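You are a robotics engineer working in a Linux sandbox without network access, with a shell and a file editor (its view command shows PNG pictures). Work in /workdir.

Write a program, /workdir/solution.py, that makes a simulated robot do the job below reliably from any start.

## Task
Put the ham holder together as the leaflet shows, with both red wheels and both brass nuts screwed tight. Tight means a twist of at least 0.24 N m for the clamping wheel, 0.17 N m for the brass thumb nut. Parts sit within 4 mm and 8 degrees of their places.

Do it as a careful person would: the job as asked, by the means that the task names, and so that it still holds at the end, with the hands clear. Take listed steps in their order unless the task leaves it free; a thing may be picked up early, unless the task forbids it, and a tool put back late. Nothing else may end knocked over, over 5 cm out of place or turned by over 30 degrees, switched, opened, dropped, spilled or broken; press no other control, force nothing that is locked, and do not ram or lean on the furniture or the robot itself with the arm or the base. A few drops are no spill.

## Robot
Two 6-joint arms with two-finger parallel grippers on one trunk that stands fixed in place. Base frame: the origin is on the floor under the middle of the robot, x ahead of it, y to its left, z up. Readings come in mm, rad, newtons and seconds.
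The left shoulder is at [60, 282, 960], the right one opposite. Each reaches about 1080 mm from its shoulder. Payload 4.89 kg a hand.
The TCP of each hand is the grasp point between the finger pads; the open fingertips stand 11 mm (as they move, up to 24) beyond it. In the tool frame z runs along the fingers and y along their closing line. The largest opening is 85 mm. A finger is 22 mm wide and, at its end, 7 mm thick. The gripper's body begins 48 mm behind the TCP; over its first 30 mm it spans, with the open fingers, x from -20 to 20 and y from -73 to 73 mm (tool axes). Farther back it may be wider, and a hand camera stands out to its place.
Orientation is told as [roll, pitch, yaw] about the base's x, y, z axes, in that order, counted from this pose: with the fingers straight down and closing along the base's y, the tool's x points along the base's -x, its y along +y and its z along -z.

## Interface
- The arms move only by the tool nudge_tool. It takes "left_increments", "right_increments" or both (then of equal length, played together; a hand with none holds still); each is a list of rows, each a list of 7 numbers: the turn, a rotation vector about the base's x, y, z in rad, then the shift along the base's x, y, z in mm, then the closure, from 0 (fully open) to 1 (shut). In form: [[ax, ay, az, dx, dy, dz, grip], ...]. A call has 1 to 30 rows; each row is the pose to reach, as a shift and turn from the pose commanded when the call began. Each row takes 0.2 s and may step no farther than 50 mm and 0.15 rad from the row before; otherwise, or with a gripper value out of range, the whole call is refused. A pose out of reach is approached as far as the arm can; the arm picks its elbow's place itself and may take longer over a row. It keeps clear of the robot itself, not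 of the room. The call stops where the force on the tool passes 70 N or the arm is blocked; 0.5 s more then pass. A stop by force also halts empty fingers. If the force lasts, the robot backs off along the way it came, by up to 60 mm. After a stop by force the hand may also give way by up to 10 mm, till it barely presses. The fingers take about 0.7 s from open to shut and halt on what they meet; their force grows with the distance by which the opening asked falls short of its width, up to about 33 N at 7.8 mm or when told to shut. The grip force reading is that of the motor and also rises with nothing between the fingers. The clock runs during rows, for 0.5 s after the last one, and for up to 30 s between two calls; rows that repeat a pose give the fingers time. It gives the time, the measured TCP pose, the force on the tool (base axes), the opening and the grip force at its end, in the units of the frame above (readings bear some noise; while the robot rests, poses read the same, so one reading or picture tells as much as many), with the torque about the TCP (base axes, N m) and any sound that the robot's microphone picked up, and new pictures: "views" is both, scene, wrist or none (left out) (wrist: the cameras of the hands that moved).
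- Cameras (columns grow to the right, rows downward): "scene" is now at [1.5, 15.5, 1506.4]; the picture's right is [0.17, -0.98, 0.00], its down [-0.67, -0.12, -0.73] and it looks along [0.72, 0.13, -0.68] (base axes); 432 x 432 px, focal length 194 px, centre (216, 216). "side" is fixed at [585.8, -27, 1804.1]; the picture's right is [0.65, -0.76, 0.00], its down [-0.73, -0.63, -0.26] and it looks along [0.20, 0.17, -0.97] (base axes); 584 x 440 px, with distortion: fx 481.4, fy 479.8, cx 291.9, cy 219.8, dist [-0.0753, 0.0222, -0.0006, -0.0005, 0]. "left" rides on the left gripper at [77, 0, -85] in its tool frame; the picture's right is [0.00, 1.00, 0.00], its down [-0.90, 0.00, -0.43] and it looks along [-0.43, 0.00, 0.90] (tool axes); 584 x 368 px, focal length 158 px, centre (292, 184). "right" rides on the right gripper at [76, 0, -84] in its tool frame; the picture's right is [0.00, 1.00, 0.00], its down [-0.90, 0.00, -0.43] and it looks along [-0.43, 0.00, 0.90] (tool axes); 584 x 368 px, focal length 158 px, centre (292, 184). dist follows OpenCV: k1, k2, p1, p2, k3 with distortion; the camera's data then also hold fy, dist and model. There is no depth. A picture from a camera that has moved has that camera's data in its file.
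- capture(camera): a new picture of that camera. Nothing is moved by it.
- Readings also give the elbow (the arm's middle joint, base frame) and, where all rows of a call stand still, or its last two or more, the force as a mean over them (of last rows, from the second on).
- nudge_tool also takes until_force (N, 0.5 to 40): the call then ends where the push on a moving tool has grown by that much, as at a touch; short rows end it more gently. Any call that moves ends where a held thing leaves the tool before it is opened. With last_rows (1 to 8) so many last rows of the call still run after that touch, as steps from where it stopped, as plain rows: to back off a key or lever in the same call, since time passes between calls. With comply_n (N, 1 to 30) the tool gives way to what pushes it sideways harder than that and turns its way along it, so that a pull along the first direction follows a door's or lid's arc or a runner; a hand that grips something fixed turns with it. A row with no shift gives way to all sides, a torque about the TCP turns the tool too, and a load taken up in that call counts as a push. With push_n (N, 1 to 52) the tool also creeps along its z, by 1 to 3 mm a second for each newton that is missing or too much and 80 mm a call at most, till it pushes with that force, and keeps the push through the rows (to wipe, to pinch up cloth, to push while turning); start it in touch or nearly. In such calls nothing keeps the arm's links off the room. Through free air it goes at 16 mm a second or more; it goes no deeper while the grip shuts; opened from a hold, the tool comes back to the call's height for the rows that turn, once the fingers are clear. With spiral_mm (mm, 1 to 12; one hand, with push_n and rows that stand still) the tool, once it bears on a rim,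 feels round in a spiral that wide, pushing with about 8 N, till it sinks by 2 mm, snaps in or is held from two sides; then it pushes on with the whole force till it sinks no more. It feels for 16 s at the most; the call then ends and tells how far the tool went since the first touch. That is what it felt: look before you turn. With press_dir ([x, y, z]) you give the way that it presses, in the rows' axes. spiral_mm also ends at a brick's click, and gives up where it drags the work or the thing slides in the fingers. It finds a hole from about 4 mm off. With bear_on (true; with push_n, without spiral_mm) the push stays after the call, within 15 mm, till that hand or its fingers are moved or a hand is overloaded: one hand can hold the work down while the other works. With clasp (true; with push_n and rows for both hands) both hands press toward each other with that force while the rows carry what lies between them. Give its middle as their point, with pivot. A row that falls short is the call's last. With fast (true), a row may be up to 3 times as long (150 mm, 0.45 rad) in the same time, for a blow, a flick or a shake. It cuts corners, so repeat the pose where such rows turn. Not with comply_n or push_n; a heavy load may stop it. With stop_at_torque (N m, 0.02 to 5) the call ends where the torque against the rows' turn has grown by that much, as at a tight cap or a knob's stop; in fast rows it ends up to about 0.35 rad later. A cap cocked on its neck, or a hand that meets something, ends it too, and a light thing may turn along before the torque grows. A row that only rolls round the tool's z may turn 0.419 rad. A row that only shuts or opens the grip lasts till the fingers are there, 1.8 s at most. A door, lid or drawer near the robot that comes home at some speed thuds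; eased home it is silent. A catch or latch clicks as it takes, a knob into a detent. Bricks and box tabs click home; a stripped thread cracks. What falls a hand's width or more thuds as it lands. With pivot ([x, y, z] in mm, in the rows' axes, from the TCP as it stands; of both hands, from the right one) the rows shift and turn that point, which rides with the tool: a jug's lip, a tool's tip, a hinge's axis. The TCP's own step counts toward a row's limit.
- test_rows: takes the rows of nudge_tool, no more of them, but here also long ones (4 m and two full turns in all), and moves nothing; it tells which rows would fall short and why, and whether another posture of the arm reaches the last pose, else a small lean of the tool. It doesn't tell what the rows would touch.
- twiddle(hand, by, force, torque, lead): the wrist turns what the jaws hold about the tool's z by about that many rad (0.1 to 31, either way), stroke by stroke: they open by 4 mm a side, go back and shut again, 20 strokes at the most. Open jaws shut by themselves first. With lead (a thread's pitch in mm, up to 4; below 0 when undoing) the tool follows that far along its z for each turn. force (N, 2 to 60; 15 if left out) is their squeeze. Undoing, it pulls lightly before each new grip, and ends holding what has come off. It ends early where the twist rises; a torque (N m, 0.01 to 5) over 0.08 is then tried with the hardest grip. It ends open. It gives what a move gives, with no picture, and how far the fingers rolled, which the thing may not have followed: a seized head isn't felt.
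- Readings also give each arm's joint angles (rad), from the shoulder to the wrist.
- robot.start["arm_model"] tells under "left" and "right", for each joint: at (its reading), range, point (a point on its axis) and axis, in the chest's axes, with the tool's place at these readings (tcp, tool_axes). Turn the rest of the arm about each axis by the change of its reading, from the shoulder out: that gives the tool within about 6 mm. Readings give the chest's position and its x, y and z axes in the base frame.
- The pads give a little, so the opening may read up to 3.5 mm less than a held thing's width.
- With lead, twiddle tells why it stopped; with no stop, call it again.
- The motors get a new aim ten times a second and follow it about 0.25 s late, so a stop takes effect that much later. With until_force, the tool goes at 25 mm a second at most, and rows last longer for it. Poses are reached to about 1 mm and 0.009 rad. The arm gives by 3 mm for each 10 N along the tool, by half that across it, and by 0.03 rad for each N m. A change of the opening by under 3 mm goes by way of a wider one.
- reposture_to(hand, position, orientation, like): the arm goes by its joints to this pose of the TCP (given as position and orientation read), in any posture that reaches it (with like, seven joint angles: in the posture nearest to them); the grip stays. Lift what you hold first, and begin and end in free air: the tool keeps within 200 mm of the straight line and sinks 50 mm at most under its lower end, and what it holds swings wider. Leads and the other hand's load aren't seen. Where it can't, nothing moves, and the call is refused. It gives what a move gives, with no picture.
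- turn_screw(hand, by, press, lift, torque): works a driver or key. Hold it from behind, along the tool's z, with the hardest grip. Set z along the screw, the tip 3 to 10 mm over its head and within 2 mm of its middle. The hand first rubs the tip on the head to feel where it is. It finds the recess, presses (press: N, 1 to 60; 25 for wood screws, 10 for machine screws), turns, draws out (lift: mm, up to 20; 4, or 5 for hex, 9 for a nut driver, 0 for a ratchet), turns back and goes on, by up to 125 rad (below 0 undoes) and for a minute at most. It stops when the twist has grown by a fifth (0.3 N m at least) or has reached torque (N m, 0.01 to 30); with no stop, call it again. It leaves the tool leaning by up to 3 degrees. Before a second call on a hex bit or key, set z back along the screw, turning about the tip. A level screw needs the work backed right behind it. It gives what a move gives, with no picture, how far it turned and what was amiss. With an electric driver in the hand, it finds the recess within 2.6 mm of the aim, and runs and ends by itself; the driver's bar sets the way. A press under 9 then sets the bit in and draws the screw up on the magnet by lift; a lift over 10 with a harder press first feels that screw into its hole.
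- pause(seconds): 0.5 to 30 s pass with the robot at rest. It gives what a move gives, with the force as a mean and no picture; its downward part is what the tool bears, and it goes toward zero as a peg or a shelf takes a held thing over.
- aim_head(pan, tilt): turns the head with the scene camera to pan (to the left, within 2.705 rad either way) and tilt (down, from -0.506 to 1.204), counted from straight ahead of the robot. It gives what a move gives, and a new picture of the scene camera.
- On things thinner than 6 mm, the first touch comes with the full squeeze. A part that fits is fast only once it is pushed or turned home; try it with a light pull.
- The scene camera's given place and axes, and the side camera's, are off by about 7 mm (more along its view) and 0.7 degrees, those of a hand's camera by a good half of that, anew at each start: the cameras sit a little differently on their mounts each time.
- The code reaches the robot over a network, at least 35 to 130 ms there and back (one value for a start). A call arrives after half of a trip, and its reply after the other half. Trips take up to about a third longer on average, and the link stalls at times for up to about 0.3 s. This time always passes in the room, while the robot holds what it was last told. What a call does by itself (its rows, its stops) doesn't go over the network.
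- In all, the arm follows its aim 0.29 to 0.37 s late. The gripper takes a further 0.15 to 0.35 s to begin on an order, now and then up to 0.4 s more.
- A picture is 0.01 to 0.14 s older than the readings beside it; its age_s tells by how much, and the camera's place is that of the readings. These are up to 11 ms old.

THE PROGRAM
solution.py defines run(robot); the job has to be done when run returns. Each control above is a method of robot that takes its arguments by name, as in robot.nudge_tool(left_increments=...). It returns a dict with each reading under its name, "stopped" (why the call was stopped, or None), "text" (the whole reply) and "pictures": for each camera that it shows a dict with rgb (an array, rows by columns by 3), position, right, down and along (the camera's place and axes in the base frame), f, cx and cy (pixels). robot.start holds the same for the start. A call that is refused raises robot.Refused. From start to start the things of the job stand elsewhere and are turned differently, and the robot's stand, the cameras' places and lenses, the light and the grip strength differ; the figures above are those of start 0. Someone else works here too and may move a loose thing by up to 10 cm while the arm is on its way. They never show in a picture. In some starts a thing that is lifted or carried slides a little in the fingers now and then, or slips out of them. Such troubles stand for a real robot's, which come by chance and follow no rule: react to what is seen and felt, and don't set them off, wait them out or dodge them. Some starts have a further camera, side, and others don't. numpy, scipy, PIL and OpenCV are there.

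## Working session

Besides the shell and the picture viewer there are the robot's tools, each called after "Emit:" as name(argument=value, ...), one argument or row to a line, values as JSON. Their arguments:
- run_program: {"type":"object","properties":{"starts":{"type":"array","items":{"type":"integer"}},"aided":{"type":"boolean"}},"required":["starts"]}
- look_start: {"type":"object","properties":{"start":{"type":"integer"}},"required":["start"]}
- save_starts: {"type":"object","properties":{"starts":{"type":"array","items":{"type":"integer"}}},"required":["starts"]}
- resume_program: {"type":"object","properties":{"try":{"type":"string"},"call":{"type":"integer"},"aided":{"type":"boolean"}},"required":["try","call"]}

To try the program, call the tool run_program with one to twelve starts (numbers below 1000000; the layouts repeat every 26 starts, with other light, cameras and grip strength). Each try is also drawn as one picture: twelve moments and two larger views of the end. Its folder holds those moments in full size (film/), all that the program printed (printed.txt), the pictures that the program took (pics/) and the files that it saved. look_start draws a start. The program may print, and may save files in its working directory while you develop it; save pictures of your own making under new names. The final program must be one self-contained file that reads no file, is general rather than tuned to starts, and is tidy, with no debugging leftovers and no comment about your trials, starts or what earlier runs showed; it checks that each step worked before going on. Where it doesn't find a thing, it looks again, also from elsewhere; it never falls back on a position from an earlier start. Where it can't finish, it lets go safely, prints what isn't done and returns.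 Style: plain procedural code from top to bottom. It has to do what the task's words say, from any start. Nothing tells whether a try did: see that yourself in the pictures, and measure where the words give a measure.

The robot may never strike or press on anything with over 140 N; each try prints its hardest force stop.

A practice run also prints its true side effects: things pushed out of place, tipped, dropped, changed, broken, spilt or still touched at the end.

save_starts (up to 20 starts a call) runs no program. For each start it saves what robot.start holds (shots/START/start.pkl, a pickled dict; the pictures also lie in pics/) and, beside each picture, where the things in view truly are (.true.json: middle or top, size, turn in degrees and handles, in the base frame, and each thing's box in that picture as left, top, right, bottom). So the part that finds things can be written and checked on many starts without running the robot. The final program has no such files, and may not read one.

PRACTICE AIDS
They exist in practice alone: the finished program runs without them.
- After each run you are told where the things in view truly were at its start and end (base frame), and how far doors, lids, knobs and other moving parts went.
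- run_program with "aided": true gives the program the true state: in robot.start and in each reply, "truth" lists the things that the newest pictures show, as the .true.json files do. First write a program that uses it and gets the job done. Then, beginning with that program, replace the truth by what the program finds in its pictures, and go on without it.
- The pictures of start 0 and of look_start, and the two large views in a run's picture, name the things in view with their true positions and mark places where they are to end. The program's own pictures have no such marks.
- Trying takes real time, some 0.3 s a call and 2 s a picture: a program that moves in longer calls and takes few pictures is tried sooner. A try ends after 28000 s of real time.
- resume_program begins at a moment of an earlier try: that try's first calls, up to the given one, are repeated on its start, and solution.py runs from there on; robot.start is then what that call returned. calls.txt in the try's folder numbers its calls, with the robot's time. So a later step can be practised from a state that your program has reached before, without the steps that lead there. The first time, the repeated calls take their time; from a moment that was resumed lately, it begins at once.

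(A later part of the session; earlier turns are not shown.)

```bash
cd /workdir && ls && wc -l src/*.py && cat x14.py && grep -E "YAW|UNDO" runs/040_start*/trace.txt | cut -c1-420
```

```text
P.pkl
P2.pkl
ba.py
build.py
cal0.pkl
crop.py
dev.py
e1.py
e2.py
e3.py
ed.py
free.pkl
hook.py
lay.py
meas.py
meas2.py
meas3.py
mont.py
names.py
pics
pushes.py
runs
shots
show.py
sm.py
solution.py
sr.py
src
src_v1
src_v2
src_v3
src_v4
src_v5
start0
t1.py
t10.py
t11.py
t12.py
t13.py
t14.py
t15.py
t16.py
t17.py
t18.py
t19.py
t2.py
t20.py
t3.py
t4.py
t5.py
t6.py
t7.py
t8.py
t9.py
tabmap.py
tri.py
up.py
v
x1.py
x10.py
x11.py
x12.py
x13.py
x14.py
x2.py
x3.py
x4.py
x5.py
x6.py
x7.py
x8.py
x9.py
xc.py
xlib.py
  238 src/a_models.py
  222 src/b_vision.py
  322 src/c_search.py
  231 src/d_motion.py
  333 src/e_grasps.py
  345 src/f_steps.py
  215 src/g_run.py
 1906 total
real_home=twist_home;REL={}
def twist_home(job):
    r=real_home(job)
    if r: REL['H']=hand_pose('left');REL['roll']=wrist_roll();yaws('held')
    return r
def yaws(tag):
    look('left');T=things['wheel 1']['T']
    ts=DEV['truth'];w=min((t for t in ts if 'wheel' in t['name']),key=lambda t:length(np.array(t['centre'][:2])-T[:2,3]));b=[t for t in ts if 'board' in t['name']][0]
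    trace('YAW',tag,w['yaw'],b['yaw'],round(w['yaw']-b['yaw'],2),w['centre'])
def run(robot):
    try:
        begin(Spy(robot));survey()
        for job in STEPS[:3]: do_step(job)
        own=things['wheel 1'];g=own['grasp']
        for k,wait in enumerate((0,10,0,10)):
            yaws('released')
            for _ in range(wait): command('pause',seconds=30)
            yaws('waited')
            roll(REL['roll']-wrist_roll());move('left',REL['H'],step=8,until_force=5);home_in('left',REL['H'],.7);set_opening('left',0)
            tw=[felt('left')[5]];yaws('regripped');st=[]
            for _ in range(9):
                s=roll(0.012,rate=0.004,stop_at_torque=0.1);tw.append(reading('left','torque')[2]);st.append(int(bool(s)))
            trace('UNDO',wait,own['twist'],np.array(tw),st,wrist_roll()-REL['roll']);yaws('undone')
            roll(0.5);own['to_turn']=0.7;own['hand']=None
            screw_down(own,job)
    except Exception as e:
        import traceback;traceback.print_exc(file=TRACE);print('FAILED',repr(e))
    finally: dump();TRACE.flush()
runs/040_start13/trace.txt:[142 t=262 r=349] YAW held -177.0 -89.0 -88.0 [865.0, 562.0, 781.0]
runs/040_start13/trace.txt:[147 t=266 r=355] YAW released -177.0 -89.0 -88.0 [865.0, 562.0, 781.0]
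runs/040_start13/trace.txt:[148 t=266 r=355] YAW waited -177.0 -89.0 -88.0 [865.0, 562.0, 781.0]
runs/040_start13/trace.txt:[153 t=273 r=363] YAW regripped -177.0 -89.0 -88.0 [865.0, 562.0, 781.0]
runs/040_start13/trace.txt:[162 t=287 r=386] UNDO 0 0.49 [-0.01 -0.05 -0.01 -0.03 -0.02 -0.04 -0.06 -0.07 -0.04 -0.04] [1, 1, 1, 1, 1, 1, 1, 1, 1] 0.01
runs/040_start13/trace.txt:[163 t=287 r=386] YAW undone -177.0 -89.0 -88.0 [865.0, 562.0, 781.0]
runs/040_start13/trace.txt:[179 t=306 r=417] YAW held -177.0 -89.0 -88.0 [865.0, 562.0, 781.0]
runs/040_start13/trace.txt:[184 t=311 r=424] YAW released -177.0 -89.0 -88.0 [865.0, 562.0, 781.0]
runs/040_start13/trace.txt:[195 t=617 r=605] YAW waited -177.0 -89.0 -88.0 [865.0, 562.0, 781.0]
runs/040_start13/trace.txt:[201 t=625 r=615] YAW regripped -177.0 -89.0 -88.0 [865.0, 562.0, 781.0]
runs/040_start13/trace.txt:[210 t=638 r=633] UNDO 10 0.42 [ 0.01 -0.03 -0.01 -0.02 -0.05 -0.05 -0.03 -0.02 -0.02 -0.05] [1, 1, 1, 1, 1, 1, 1, 1, 1] -0.0
runs/040_start13/trace.txt:[211 t=638 r=634] YAW undone -177.0 -89.0 -88.0 [865.0, 562.0, 781.0]
runs/040_start13/trace.txt:[227 t=657 r=671] YAW held -177.0 -89.0 -88.0 [865.0, 562.0, 781.0]
runs/040_start13/trace.txt:[232 t=662 r=677] YAW released -177.0 -89.0 -88.0 [865.0, 562.0, 781.0]
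runs/040_start13/trace.txt:[233 t=662 r=678] YAW waited -177.0 -89.0 -88.0 [865.0, 562.0, 781.0]
runs/040_start13/trace.txt:[239 t=670 r=686] YAW regripped -177.0 -89.0 -88.0 [865.0, 562.0, 781.0]
runs/040_start13/trace.txt:[248 t=683 r=705] UNDO 0 0.46 [-0.01 -0.04 -0.03 -0.05 -0.02 -0.02 -0.03 -0.05 -0.04 -0.02] [1, 1, 1, 1, 1, 1, 1, 1, 1] 0.0
runs/040_start13/trace.txt:[249 t=683 r=706] YAW undone -177.0 -89.0 -88.0 [865.0, 562.0, 781.0]
runs/040_start13/trace.txt:[268 t=705 r=749] YAW held -177.0 -89.0 -88.0 [865.0, 562.0, 781.0]
runs/040_start13/trace.txt:[273 t=710 r=755] YAW released -177.0 -89.0 -88.0 [865.0, 562.0, 781.0]
runs/040_start13/trace.txt:[284 t=1016 r=959] YAW waited -177.0 -89.0 -88.0 [865.0, 562.0, 781.0]
runs/040_start13/trace.txt:[289 t=1022 r=968] YAW regripped -177.0 -89.0 -88.0 [865.0, 562.0, 781.0]
runs/040_start13/trace.txt:[298 t=1036 r=995] UNDO 10 0.48 [ 0.05 -0.02 -0.04 -0.01 -0.03 -0.04 -0.03 -0.01 -0.06 -0.05] [1, 1, 1, 1, 1, 1, 1, 1, 1] 0.01
runs/040_start13/trace.txt:[299 t=1036 r=996] YAW undone -177.0 -89.0 -88.0 [865.0, 562.0, 781.0]
runs/040_start13/trace.txt:[317 t=1057 r=1043] YAW held -177.0 -89.0 -88.0 [865.0, 562.0, 781.0]
runs/040_start15/trace.txt:[172 t=310 r=415] YAW held -79.0 -87.0 8.0 [852.0, 612.0, 781.0]
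runs/040_start15/trace.txt:[177 t=315 r=421] YAW released -78.0 -87.0 9.0 [852.0, 612.0, 781.0]
runs/040_start15/trace.txt:[178 t=315 r=422] YAW waited -78.0 -87.0 9.0 [852.0, 612.0, 781.0]
runs/040_start15/trace.txt:[183 t=322 r=430] YAW regripped -78.0 -87.0 9.0 [852.0, 612.0, 781.0]
runs/040_start15/trace.txt:[192 t=335 r=451] UNDO 0 0.48 [ 0.04 -0.06  0.   -0.06  0.03 -0.03 -0.06 -0.03 -0.02 -0.02] [1, 1, 1, 1, 1, 1, 1, 1, 1] 0.0
runs/040_start15/trace.txt:[193 t=335 r=451] YAW undone -78.0 -87.0 9.0 [852.0, 612.0, 781.0]
runs/040_start15/trace.txt:[209 t=354 r=491] YAW held -79.0 -87.0 8.0 [852.0, 612.0, 781.0]
runs/040_start15/trace.txt:[214 t=360 r=498] YAW released -78.0 -87.0 9.0 [852.0, 612.0, 781.0]
runs/040_start15/trace.txt:[225 t=665 r=674] YAW waited -78.0 -87.0 9.0 [852.0, 612.0, 781.0]
runs/040_start15/trace.txt:[232 t=674 r=682] YAW regripped -78.0 -87.0 9.0 [852.0, 612.0, 781.0]
runs/040_start15/trace.txt:[241 t=687 r=701] UNDO 10 0.52 [-0.01 -0.06 -0.06 -0.02 -0.03 -0.05 -0.01 -0.04 -0.01 -0.03] [1, 1, 1, 1, 1, 1, 1, 1, 1] -0.0
runs/040_start15/trace.txt:[242 t=687 r=702] YAW undone -78.0 -87.0 9.0 [852.0, 612.0, 781.0]
runs/040_start15/trace.txt:[257 t=703 r=734] YAW held -79.0 -87.0 8.0 [852.0, 612.0, 781.0]
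runs/040_start15/trace.txt:[262 t=708 r=741] YAW released -78.0 -87.0 9.0 [852.0, 612.0, 781.0]
runs/040_start15/trace.txt:[263 t=708 r=741] YAW waited -78.0 -87.0 9.0 [852.0, 612.0, 781.0]
runs/040_start15/trace.txt:[268 t=715 r=750] YAW regripped -78.0 -87.0 9.0 [852.0, 612.0, 781.0]
runs/040_start15/trace.txt:[277 t=728 r=773] UNDO 0 0.46 [-0.01 -0.03  0.01 -0.03 -0.07 -0.03 -0.01 -0.02 -0.05 -0.03] [1, 1, 1, 1, 1, 1, 1, 1, 1] 0.0
runs/040_start15/trace.txt:[278 t=728 r=774] YAW undone -78.0 -87.0 9.0 [852.0, 612.0, 781.0]
runs/040_start15/trace.txt:[293 t=745 r=810] YAW held -79.0 -87.0 8.0 [852.0, 612.0, 781.0]
runs/040_start15/trace.txt:[298 t=750 r=816] YAW released -78.0 -87.0 9.0 [852.0, 612.0, 781.0]
runs/040_start15/trace.txt:[309 t=1056 r=1018] YAW waited -78.0 -87.0 9.0 [852.0, 612.0, 781.0]
runs/040_start15/trace.txt:[314 t=1063 r=1027] YAW regripped -78.0 -87.0 9.0 [852.0, 612.0, 781.0]
runs/040_start15/trace.txt:[323 t=1075 r=1050] UNDO 10 0.46 [ 0.02 -0.01 -0.07 -0.03 -0.04  0.   -0.03  0.01  0.01 -0.02] [1, 1, 1, 1, 1, 1, 1, 1, 1] 0.0
runs/040_start15/trace.txt:[324 t=1075 r=1052] YAW undone -78.0 -87.0 9.0 [852.0, 612.0, 781.0]
runs/040_start15/trace.txt:[337 t=1090 r=1084] YAW held -78.0 -87.0 9.0 [852.0, 612.0, 781.0]
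runs/040_start23/trace.txt:[138 t=266 r=344] YAW held -84.0 -87.0 3.0 [854.0, 555.0, 781.0]
runs/040_start23/trace.txt:[143 t=271 r=351] YAW released -84.0 -87.0 3.0 [854.0, 555.0, 781.0]
runs/040_start23/trace.txt:[144 t=271 r=352] YAW waited -84.0 -87.0 3.0 [854.0, 555.0, 781.0]
runs/040_start23/trace.txt:[151 t=280 r=364] YAW regripped -84.0 -87.0 3.0 [854.0, 555.0, 781.0]
runs/040_start23/trace.txt:[160 t=295 r=395] UNDO 0 0.4 [-0.02 -0.06 -0.07 -0.1  -0.01 -0.03 -0.07  0.01 -0.04 -0.05] [0, 0, 0, 1, 1, 1, 1, 1, 1] 0.04
runs/040_start23/trace.txt:[161 t=295 r=396] YAW undone -84.0 -87.0 3.0 [854.0, 555.0, 781.0]
runs/040_start23/trace.txt:[177 t=316 r=431] YAW held -84.0 -87.0 3.0 [854.0, 555.0, 781.0]
runs/040_start23/trace.txt:[182 t=321 r=439] YAW released -84.0 -87.0 3.0 [854.0, 555.0, 781.0]
runs/040_start23/trace.txt:[193 t=628 r=618] YAW waited -84.0 -87.0 3.0 [854.0, 555.0, 781.0]
runs/040_start23/trace.txt:[199 t=636 r=629] YAW regripped -84.0 -87.0 3.0 [854.0, 555.0, 781.0]
runs/040_start23/trace.txt:[208 t=650 r=655] UNDO 10 0.41 [ 0.07 -0.03  0.02 -0.03 -0.04 -0.02  0.   -0.05  0.   -0.06] [1, 1, 1, 1, 1, 1, 1, 1, 1] 0.01
runs/040_start23/trace.txt:[209 t=650 r=656] YAW undone -84.0 -87.0 3.0 [854.0, 555.0, 781.0]
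runs/040_start23/trace.txt:[226 t=673 r=701] YAW held -84.0 -87.0 3.0 [854.0, 555.0, 781.0]
runs/040_start23/trace.txt:[231 t=679 r=708] YAW released -84.0 -87.0 3.0 [854.0, 555.0, 781.0]
runs/040_start23/trace.txt:[232 t=679 r=708] YAW waited -84.0 -87.0 3.0 [854.0, 555.0, 781.0]
runs/040_start23/trace.txt:[238 t=688 r=718] YAW regripped -84.0 -87.0 3.0 [854.0, 555.0, 781.0]
runs/040_start23/trace.txt:[247 t=702 r=749] UNDO 0 0.42 [-0.02  0.   -0.03 -0.02  0.01  0.    0.01 -0.02  0.   -0.01] [1, 1, 1, 1, 1, 1, 1, 1, 1] 0.02
runs/040_start23/trace.txt:[248 t=702 r=751] YAW undone -84.0 -87.0 3.0 [854.0, 555.0, 781.0]
runs/040_start23/trace.txt:[265 t=724 r=796] YAW held -84.0 -87.0 3.0 [854.0, 555.0, 781.0]
runs/040_start23/trace.txt:[270 t=729 r=803] YAW released -84.0 -87.0 3.0 [854.0, 555.0, 781.0]
runs/040_start23/trace.txt:[281 t=1036 r=998] YAW waited -84.0 -87.0 3.0 [854.0, 555.0, 781.0]
runs/040_start23/trace.txt:[286 t=1043 r=1008] YAW regripped -84.0 -87.0 3.0 [854.0, 555.0, 781.0]
runs/040_start23/trace.txt:[295 t=1058 r=1038] UNDO 10 0.49 [ 0.04 -0.01  0.02 -0.05  0.02 -0.06 -0.01 -0.02 -0.04  0.  ] [1, 1, 1, 1, 1, 1, 1, 1, 1] 0.02
runs/040_start23/trace.txt:[296 t=1058 r=1039] YAW undone -84.0 -87.0 3.0 [854.0, 555.0, 781.0]
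runs/040_start23/trace.txt:[313 t=1079 r=1088] YAW held -84.0 -87.0 3.0 [854.0, 555.0, 781.0]
```

```bash
cd /workdir && cat src/a_models.py src/b_vision.py
```

```text
"""Put the ham holder together as its leaflet shows.

The hand cameras are calibrated on the parts themselves, and every part is located by fitting
its edge model to the pictures: on the table, in the fingers and again once it is in place.
The left hand does the fitting with its fingers upright. The board is slid to where that hand
reaches all of it, and parts that lie out of its reach are first brought nearer.

Lengths are in mm, angles in rad, poses are 4 x 4 matrices in the base frame.
"""
from functools import lru_cache
from itertools import product

import cv2
import numpy as np
from scipy.fft import irfft2, rfft2
from scipy.ndimage import distance_transform_edt
from scipy.spatial import ConvexHull, cKDTree
from scipy.spatial.transform import Rotation


# ---------------------------------------------------------------- geometry

def pose(xyz=(0, 0, 0), turn=(0, 0, 0)):
    T = np.eye(4)
    T[:3, :3] = Rotation.from_rotvec(turn).as_matrix()
    T[:3, 3] = xyz
    return T


def flat(x, y, z, yaw=0.0):
    return pose((x, y, z), (0, 0, yaw))


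def moved(T, points):
    return np.asarray(points, float) @ T[:3, :3].T + T[:3, 3]


def inv(T):
    return np.linalg.inv(T)


def yaw_of(T):
    return np.arctan2(T[1, 0] - T[0, 1], T[0, 0] + T[1, 1])


def tilt_of(T):
    return np.arccos(np.clip(T[2, 2], -1, 1))


def heading_of(T):
    """The yaw of a part's y axis, which stays level as the part is tipped."""
    return np.arctan2(-T[0, 1], T[1, 1])


def slid(rest, T):
    """The pose rest, shifted and turned on the level so as to come nearest to T."""
    return flat(T[0, 3], T[1, 3], rest[2, 3], yaw_of(T @ inv(rest))) @ pose(-rest[:3, 3]) @ rest


def turn_of(T):
    return Rotation.from_matrix(T[:3, :3]).as_rotvec()


def wrap(angle, period=2 * np.pi):
    return (angle + period / 2) % period - period / 2


def length(v):
    return np.linalg.norm(v, axis=-1)


def unit(v):
    return v / (length(v)[..., None] + 1e-12)


# ---------------------------------------------------------------- shapes of the parts

def box(x0, x1, y0, y1, z0, z1):
    return np.array([(x, y, z) for x in (x0, x1) for y in (y0, y1) for z in (z0, z1)], float)


def ring(r, z, x=0.0, y=0.0, n=24):
    a = np.arange(n) * 2 * np.pi / n
    return np.c_[x + r * np.cos(a), y + r * np.sin(a), np.full(n, float(z))]


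def peg(r, z0, z1, x=0.0, y=0.0, chamfer=0.0, n=24):
    rings = [ring(r, z0, x, y, n), ring(r, z1 - chamfer, x, y, n), ring(r - chamfer, z1, x, y, n)]
    return np.vstack(rings)


def mirrored(half_width, corners):
    """A (y, z) profile drawn out along x, and its mirror image."""
    return [np.array([(x, side * y, z) for x in (-half_width, half_width) for y, z in corners], float)
            for side in (1, -1)]


def planes_of(points):
    return np.unique(ConvexHull(points).equations.round(6), axis=0)


def depth_in(planes, points):
    """How far points lie inside a convex solid; below 0 they are outside."""
    return -(points @ planes[:, :3].T + planes[:, 3]).max(1)


def hull_edges(points, spacing):
    """Samples along a convex solid's edges: place, tangent, both face normals, spacing."""
    hull = ConvexHull(points)
    rows = []
    for i, (corners, others) in enumerate(zip(hull.simplices, hull.neighbors)):
        for k, j in enumerate(others):
            a, b = hull.equations[i, :3], hull.equations[j, :3]
            if i < j and a @ b < 0.9999:
                p, q = points[np.delete(corners, k)]
                n = max(1, int(length(q - p) / spacing))
                rows += [[*(p + (q - p) * (m + 0.5) / n), *unit(q - p), *a, *b, length(q - p) / n]
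                         for m in range(n)]
    return np.array(rows)


def hull_skin(points, spacing):
    """Evenly strewn samples of a convex solid's surface: place and normal."""
    hull = ConvexHull(points)
    a, b, c = points[hull.simplices].transpose(1, 0, 2)
    area = np.cumsum(length(np.cross(b - a, c - a)) / 2)
    k = np.arange(max(12, int(area[-1] / spacing ** 2))) + 0.5
    face = np.searchsorted(area, k / len(k) * area[-1])
    u, v = np.sqrt(k * 0.7549 % 1)[:, None], (k * 0.5698 % 1)[:, None]
    return np.c_[a[face] * (1 - u) + b[face] * u * (1 - v) + c[face] * u * v, hull.equations[face, :3]]


def shape(colour, pieces, studs=(), rims=(), period=2 * np.pi, spacing=2.0, hollow=False):
    """The model of a part, from convex pieces, studs on them and the rims (r, z, x, y) of holes.

    period is the turn about its upright axis after which it looks the same. A hollow part is open
    within its last rim.
    """
    solids = [*pieces, *studs]
    planes = [planes_of(s) for s in solids]
    edges, skin = [], []
    for i, solid in enumerate(solids):
        e = hull_edges(solid, spacing if i < len(pieces) else 2.0)
        s = hull_skin(solid, 1.5 * spacing if i < len(pieces) else 4.0)
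        for other in planes[:i] + planes[i + 1:]:
            e = e[depth_in(other, e[:, :3]) < -0.01]
            s = s[depth_in(other, s[:, :3]) < -0.01]
        edges.append(e)
        skin.append(s)
    for r, z, x, y in rims:
        n = int(max(12, np.pi * r))
        up = np.tile([0.0, 0.0, 1.0 if z > 0 else -1.0], (n, 1))
        tangent = np.cross(up, ring(1, 0, n=n))
        edges.append(np.c_[ring(r, z, x, y, n), tangent, up, 0 * up, np.full(n, 2 * np.pi * r / n)])
    corners = np.vstack(solids)
    cloud = np.vstack([corners] + [s[:, :3] for s in skin])
    if hollow:
        cloud[length(cloud[:, :2]) < rims[-1][0], 2] = 0
    return dict(colour=colour, period=period, planes=planes, solids=solids, hollow=hollow, edges=np.vstack(edges),
                skin=np.vstack(skin[:len(pieces)]), cloud=cloud, corners=corners[ConvexHull(corners).vertices],
                radius=length(corners[:, :2]).max(), height=corners[:, 2].max())


# Each part has its origin in its underside; on the board, all x axes point to the rod's end.
BOARD_TOP, BOSS_X, STUD_TOP, POST_X, ROD_TOP = 24.0, -115.0, 45.0, 140.0, 169.0
HOLE_X, ARM_STUD_X, ARM_STUD_Y, ARM_STUD_TOP = 25.0, -50.0, 60.0, 64.0
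DOWEL_IN_HOLDER, ROUND, ACROSS = 4.0, 1e-6, np.pi / 2
HOLES = {**dict.fromkeys(("post", "arm"), ((-HOLE_X, 0, 0), (HOLE_X, 0, 0))),
         **dict.fromkeys(("saddle", "bar"), ((0, -ARM_STUD_Y, 0), (0, ARM_STUD_Y, 0)))}

SHAPES = {
    "board": shape(
        "wood", [np.vstack([box(-200 + i, 200 - i, -75 + i, 75 - i, 4.3 + z, BOARD_TOP - z)
                            for i, z in ((0, 3), (0.88, 0.88), (3, 0))])],
        studs=[box(BOSS_X - 9.8, BOSS_X + 9.8, -9.8, 9.8, BOARD_TOP, 29.5),
               peg(3.9, 29.5, STUD_TOP, BOSS_X, chamfer=0.7, n=16),
               peg(6, BOARD_TOP, 38, POST_X - HOLE_X, chamfer=1, n=16),
               peg(4, BOARD_TOP, ROD_TOP, POST_X + HOLE_X, chamfer=0.7, n=16)], spacing=4.0),
    "dish": shape("grey", [np.vstack([ring(58, 0, n=64), ring(66, 17, n=64)])],
                  rims=[(15, 3, 0, 0), (62.5, 17, 0, 0)], period=ROUND, spacing=3.0, hollow=True),
    "cradle": shape(
        "black", [*mirrored(20, [(10.9, 0), (10.9, 4), (42, 0), (42, 4)]),
                  *mirrored(20, [(42, 0), (42, 4), (76, 42), (76, 46)]),
                  box(10.9, 20, -10.9, 10.9, 0, 4), box(-20, -10.9, -10.9, 10.9, 0, 4)], period=np.pi),
    "wheel": shape("red", [peg(17, 6.7, 20, n=48), peg(13.6, 0, 6.7, n=36)], rims=[(4.45, 20, 0, 0)], period=ROUND),
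    "nut": shape("brass", [peg(12.1, 5.3, 16, n=36), peg(8.6, 0, 5.3)], rims=[(3.4, 16, 0, 0)], period=ROUND),
    "holder": shape("white", [box(-20, 20, -20, 20, 0, 20)], period=np.pi / 2),
    "dowel": shape("wood", [np.vstack([ring(4.5, 0), peg(6, 1.5, 32, chamfer=1.5)])], period=ROUND, spacing=1.5),
    "post": shape("wood", [box(-45, 45, -20, 20, 0, 110)],
                  rims=[(6.4, 110, -HOLE_X, 0), (4.65, 110, HOLE_X, 0)], spacing=2.5),
    "arm": shape(
        "brown", [box(-34, 45, -20, 20, 0, 20), box(-66, -34, -75, 75, 0, 20)],
        studs=[peg(2.9, 20, ARM_STUD_TOP, ARM_STUD_X, y, chamfer=0.5, n=12) for y in (-ARM_STUD_Y, ARM_STUD_Y)],
        rims=[(6.35, 20, -HOLE_X, 0), (4.6, 20, HOLE_X, 0)]),
    "saddle": shape("wood", mirrored(14, [(0, 0), (0, 10), (36, 26), (75, 26), (75, 0)]),
                    rims=[(3.55, 26, 0, -ARM_STUD_Y), (3.55, 26, 0, ARM_STUD_Y)], period=np.pi),
    "bar": shape(
        "black", [box(-14, 14, -16, 16, 16, 21), *mirrored(14, [(16, 16), (16, 21), (36, 0), (36, 5)]),
                  *mirrored(14, [(36, 0), (36, 5), (75, 0), (75, 5)])],
        rims=[(3.6, 5, 0, -ARM_STUD_Y), (3.6, 5, 0, ARM_STUD_Y)], period=np.pi),
}


def is_small(own):
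    return SHAPES[own["kind"]]["radius"] < 25


def middle_of(own):
    return moved(own["T"], [0, 0, SHAPES[own["kind"]]["height"] / 2])


def tip_reach(gap):
    """How far the fingertips stand beyond the TCP."""
    return float(np.interp(gap, [0, 12, 25, 38.5, 51.4, 68.2, 85.3], [24, 24.4, 24, 22.8, 20.8, 16.8, 11.2]))


def finger_solids(gap):
    """Convex solids that hold the fingers, their links and the gripper's front: what its camera sees of it.

    The hand's frame lies in the TCP, with z up along the gripper, y along the closing line
    and the camera toward -x.
    """
    tip, g, crank = -tip_reach(gap), gap / 2, 0.8 * (1 - gap / 85) - 0.12
    y, z = 30.6 + 32 * np.cos(crank), 83.5 - 32 * np.sin(crank)
    knuckle = box(-20, 20, g - 3, g + 31, tip + 52, tip + 62)
    finger = [np.vstack([box(-11, 11, g, g + 7.5, tip, tip + 38), box(-8, 8, g, g + 14, tip + 18, tip + 38)]),
              np.vstack([box(-14, 14, g, g + 22, tip + 38, tip + 42), knuckle]),
              np.vstack([knuckle, box(-20, 20, 14, 48, 52, 95)]),
              np.vstack([box(-13, 13, g + 20, g + 31, tip + 50, tip + 62), box(-13, 13, 30, y + 9, z - 8, z + 9)])]
    return [*finger, *(s * (1, -1, 1) for s in finger), box(-20, 20, -30, 30, 48, 95)]


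@lru_cache(maxsize=None)
def hand_model(gap):
    """The fingers with the gripper's body, the box on its back, the camera and the wrist."""
    solids = [*finger_solids(gap), peg(41, 88, 150, n=12), box(0, 56, -22, 22, 72, 122),
              box(-102, 0, -24, 24, 68, 128), peg(48, 150, 290, n=12)]
    return dict(planes=[planes_of(s) for s in solids], corners=np.vstack(solids))


# ---------------------------------------------------------------- what the program knows

HANDS = ("left", "right")
NOMINAL_TABLE = 740.0
state = {}       # robot, newest readings, table height, camera mounts, map of the table
things = {}      # name -> dict(kind, T, hand that holds it or None, fitted)


def thing(kind, T):
    return dict(kind=kind, T=T, hand=None, fitted=False, astray=False, tried=[], glimpse=None)


def assembly():
    return [own for own in things.values() if own["fitted"]]


# ---------------------------------------------------------------- pictures

def camera_pose(picture):
    T = pose(picture["position"])
    T[:3, :3] = Rotation.from_matrix(np.c_[picture["right"], picture["down"], picture["along"]]).as_matrix()
    return T


def make_view(hand, picture, gap):
    told = camera_pose(picture)
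    return dict(hand=hand, told=told, pose=told @ inv(state["mount"][hand]), gap=gap, f=picture["f"],
                centre=np.array([picture["cx"], picture["cy"]]) - 0.5,
                rgb=cv2.GaussianBlur(picture["rgb"].astype(np.float32), (0, 0), 0.6),
                fingers=[planes_of(solid) for solid in finger_solids(gap)])


def camera_of(view):
    return view["told"] @ state["correction"][view["hand"]]


def project(view, points):
    """Pixels of points, and whether they lie within the picture."""
    local = moved(inv(camera_of(view)), points)
    pixel = view["centre"] + view["f"] * local[..., :2] / np.maximum(local[..., 2:], 1.0)
    size = np.array(view["rgb"].shape[1::-1])
    return pixel, (local[..., 2] > 20) & (pixel > 2).all(-1) & (pixel < size - 3).all(-1)


def sample(image, pixels):
    pixels = np.asarray(pixels, np.float32)
    if pixels.ndim == 2:
        return sample(image, pixels[:, None])[:, 0]
    return cv2.remap(image, pixels[..., 0], pixels[..., 1], cv2.INTER_LINEAR, borderMode=cv2.BORDER_REPLICATE)


def behind(points, eye, solids, margin):
    """Which points the solids, grown by margin, hide from the eye."""
    hidden = np.zeros(len(points), bool)
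    for planes in solids:
        a = points @ planes[:, :3].T + planes[:, 3] - margin
        b = planes[:, :3] @ eye + planes[:, 3] - margin
        s = a / (a - b + 1e-12)
        enters = np.where((a > 0) & (b <= 0), s, 0).max(1)
        leaves = np.where((a <= 0) & (b > 0), s, 1).min(1)
        hidden |= (enters < leaves) & ~((a > 0) & (b > 0)).any(1)
    return hidden


def in_sight(view, points, own, others):
    """Which points of the thing own are in the picture and not hidden by it, the fingers or others."""
    eye = camera_of(view)[:3, 3]
    seen = project(view, points)[1]
    if not seen.any():
        return seen
    aim = unit(points[seen] - eye)
    index = np.flatnonzero(seen)
    blockers = [(view["pose"], view["fingers"], 1.0)]
    for other in [own] + [o for o in others if o is not own]:
        model = SHAPES[other["kind"]]
        middle = middle_of(other) - eye
        near = length(np.cross(aim, middle)).min() < np.hypot(model["radius"], model["height"] / 2)
        if near and not model["hollow"]:
            blockers.append((other["T"], model["planes"], -0.15 if other is own else -0.5))
    for T, solids, margin in blockers:
        index = index[~behind(moved(inv(T), points[index]), moved(inv(T), eye), solids, margin)]
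    seen[:] = False
    seen[index] = True
    return seen


def visible_edges(view, own, others):
    """The edge samples of a thing that show in a view: rows of its model, and which are outline."""
    edges = SHAPES[own["kind"]]["edges"]
    to_eye = moved(inv(own["T"]), camera_of(view)[:3, 3]) - edges[:, :3]
    a, b = (to_eye * edges[:, 6:9]).sum(1), (to_eye * edges[:, 9:12]).sum(1)
    rim = ~edges[:, 9:12].any(1)
    outline = np.where(rim, a > 0, a * b < 0)
    crease = (a > 0) & (b > 0) & ((edges[:, 6:9] * edges[:, 9:12]).sum(1) < 0.75)
    index = np.flatnonzero(outline | crease)
    index = index[in_sight(view, moved(own["T"], edges[index, :3]), own, others)]
    edges, outline = edges[index], outline[index]
    if outline.any() and not outline.all():
        pixel = project(view, moved(own["T"], edges[:, :3]))[0]
        apart = outline | (cKDTree(pixel[outline]).query(pixel)[0] > 3)
        edges, outline = edges[apart], outline[apart]
    return edges, outline


def match_edges(view, own, edges, span):
    """For each edge sample, the picture's edge found across it within about span pixels."""
    points = moved(own["T"], edges[:, :3])
    pixel = project(view, points)[0]
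    step = project(view, points + 0.1 * edges[:, 3:6] @ own["T"][:3, :3].T)[0] - pixel
    along = unit(step)
    across = np.c_[-along[:, 1], along[:, 0]]
    s = np.arange(-span - 1.5, span + 1.51, 0.25)
    line = pixel[:, None] + s[:, None] * across[:, None]
    profile = sum(sample(view["rgb"], line + w * along[:, None]) for w in (-0.8, 0, 0.8)) / 3
    slope, s = length(profile[:, 4:] - profile[:, :-4]), s[2:-2]
    peak = (slope[:, 1:-1] >= slope[:, 2:]) & (slope[:, 1:-1] > slope[:, :-2])
    merit = peak * np.minimum(slope[:, 1:-1], 60) * np.exp(-0.5 * (s[1:-1] / span) ** 2)
    best = merit.argmax(1) + 1
    contrast = slope[np.arange(len(best)), best] * (merit.max(1) > 0)
    share = np.clip(slope - 0.7 * contrast[:, None], 0, None) * (abs(s - s[best, None]) < 1.01)
    offset = (share * s).sum(1) / (share.sum(1) + 1e-9)
    extent = np.minimum(length(step) * 10 * edges[:, 12], 3.0)
    return dict(points=points, across=across, offset=offset, extent=extent,
                sure=np.clip((contrast - 4) / 16, 0, 1))


def slopes(view, match, frame):
    """Change of the matched samples' offsets as they shift along and turn about the axes of frame."""
    camera = camera_of(view)
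    local = moved(inv(camera), match["points"])
    n = match["across"]
    grad = np.c_[n, -(n * local[:, :2]).sum(1) / local[:, 2]] * view["f"] / local[:, 2:]
    grad = grad @ camera[:3, :3].T @ frame[:3, :3]
    return np.c_[grad, np.cross(moved(inv(frame), match["points"]), grad)]


def robust_step(J, offset, weight, stiffness, strain, scale):
    """Weighted least squares that discounts outliers, with springs to a first guess."""
    x = np.zeros(J.shape[1])
    for _ in range(8):
        w = weight / (1 + ((offset - J @ x) / scale) ** 2)
        H = J.T @ (J * w[:, None]) + np.diag(stiffness)
        x = np.linalg.solve(H, J.T @ (w * offset) - stiffness * strain)
    return x


LYING = (30, 30, 0.01, 1e-4, 1e-4, 0.5)      # freedom of a thing that lies flat: x, y, z and the turns
PLAY = (0.4, 0.4, 1e-3, 1e-5, 1e-5, 0.008)   # that of a part in its place
ON_PINS = (0.3, 0.3, 2, 0.004, 0.004, 0.003)  # that of one on the way there
PERCHED = (20, 20, 8, 1e-4, 1e-4, 0.5)       # that of one that lies on something
ASKEW = (20, 20, 10, 0.2, 0.2, 0.3)          # that of one that leans on something


def best_of(fits):
    return max(fits, key=lambda f: f[0])


def fit(group, views, freedom=LYING, frame=None, spans=(6, 4, 2.5, 1.5, 1.5), focus=np.inf):
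    """Move things as one till their edges meet those in the views; returns the share of outline found.

    freedom tells how far they may shift along and turn about the axes of frame. Edges farther
    than focus from its origin count less.
    """
    frame = pose(group[0]["T"][:3, 3]) if frame is None else frame
    stiffness, strain = 1 / np.array(freedom, float) ** 2, np.zeros(6)
    quality = 0.0
    for span in spans:
        rows = []
        for view, own in product(views, group):
            edges, outline = visible_edges(view, own, things.values())
            if len(edges) > 3:
                m = match_edges(view, own, edges, span)
                nearness = 1 / (1 + (length(m["points"] - frame[:3, 3]) / focus) ** 3)
                rows.append(np.c_[slopes(view, m, frame), m["offset"], m["sure"], m["extent"], outline, nearness])
        if not rows:
            return 0.0
        rows = np.vstack(rows)
        J, (offset, sure, extent, outline, nearness) = rows[:, :6], rows[:, 6:].T
        x = robust_step(J, offset, sure * extent * nearness * (0.3 + 0.7 * outline), stiffness, strain, span / 3.5)
        strain += x
        for own in group:
            own["T"] = frame @ pose(x[:3], x[3:]) @ inv(frame) @ own["T"]
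        found = (abs(offset - J @ x) < 0.9) * np.minimum(2 * sure, 1)
        quality = (found * extent * outline).sum() / ((extent * outline).sum() + 5)
    return quality


def fit_from(T, own, views, *freedom, **options):
    """Fit one thing, beginning at the pose T; returns the share of outline found and its pose."""
    own["T"] = T
    return fit([own], views, *freedom, **options), own["T"]


def calibrate(views, spans):
    """Fit the cameras' mounts, the table's height and the places of all things to the views at once."""
    lying = [own for own in things.values() if own["kind"] != "dowel"]
    size = 13 + 3 * len(lying)
    stiffness = 1 / np.array(2 * [6, 6, 10, 0.02, 0.02, 0.02] + [30] + len(lying) * [30, 30, 0.5]) ** 2
    strain = np.zeros(size)
    for span in spans:
        rows = []
        for view in views:
            first = 6 * HANDS.index(view["hand"])
            for k, own in enumerate(lying):
                edges, outline = visible_edges(view, own, things.values())
                if len(edges) > 3:
                    m = match_edges(view, own, edges, span)
                    J = np.zeros((len(edges), size))
                    J[:, first:first + 6] = -slopes(view, m, camera_of(view))
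                    J[:, [13 + 3 * k, 14 + 3 * k, 12, 15 + 3 * k]] = \
                        slopes(view, m, pose(own["T"][:3, 3]))[:, [0, 1, 2, 5]]
                    rows.append(np.c_[J, m["offset"], m["sure"] * m["extent"] * (0.3 + 0.7 * outline)])
        rows = np.vstack(rows)
        x = robust_step(rows[:, :size], rows[:, -2], rows[:, -1], stiffness, strain, span / 3.5)
        strain[:13] += x[:13]
        for hand, dx in zip(HANDS, x[:12].reshape(2, 6)):
            state["correction"][hand] = state["correction"][hand] @ pose(dx[:3], dx[3:])
        state["table"] += x[12]
        for own, (dx, dy, turn) in zip(lying, x[13:].reshape(-1, 3)):
            own["T"] = pose((dx, dy, x[12])) @ own["T"] @ flat(0, 0, 0, turn)
```

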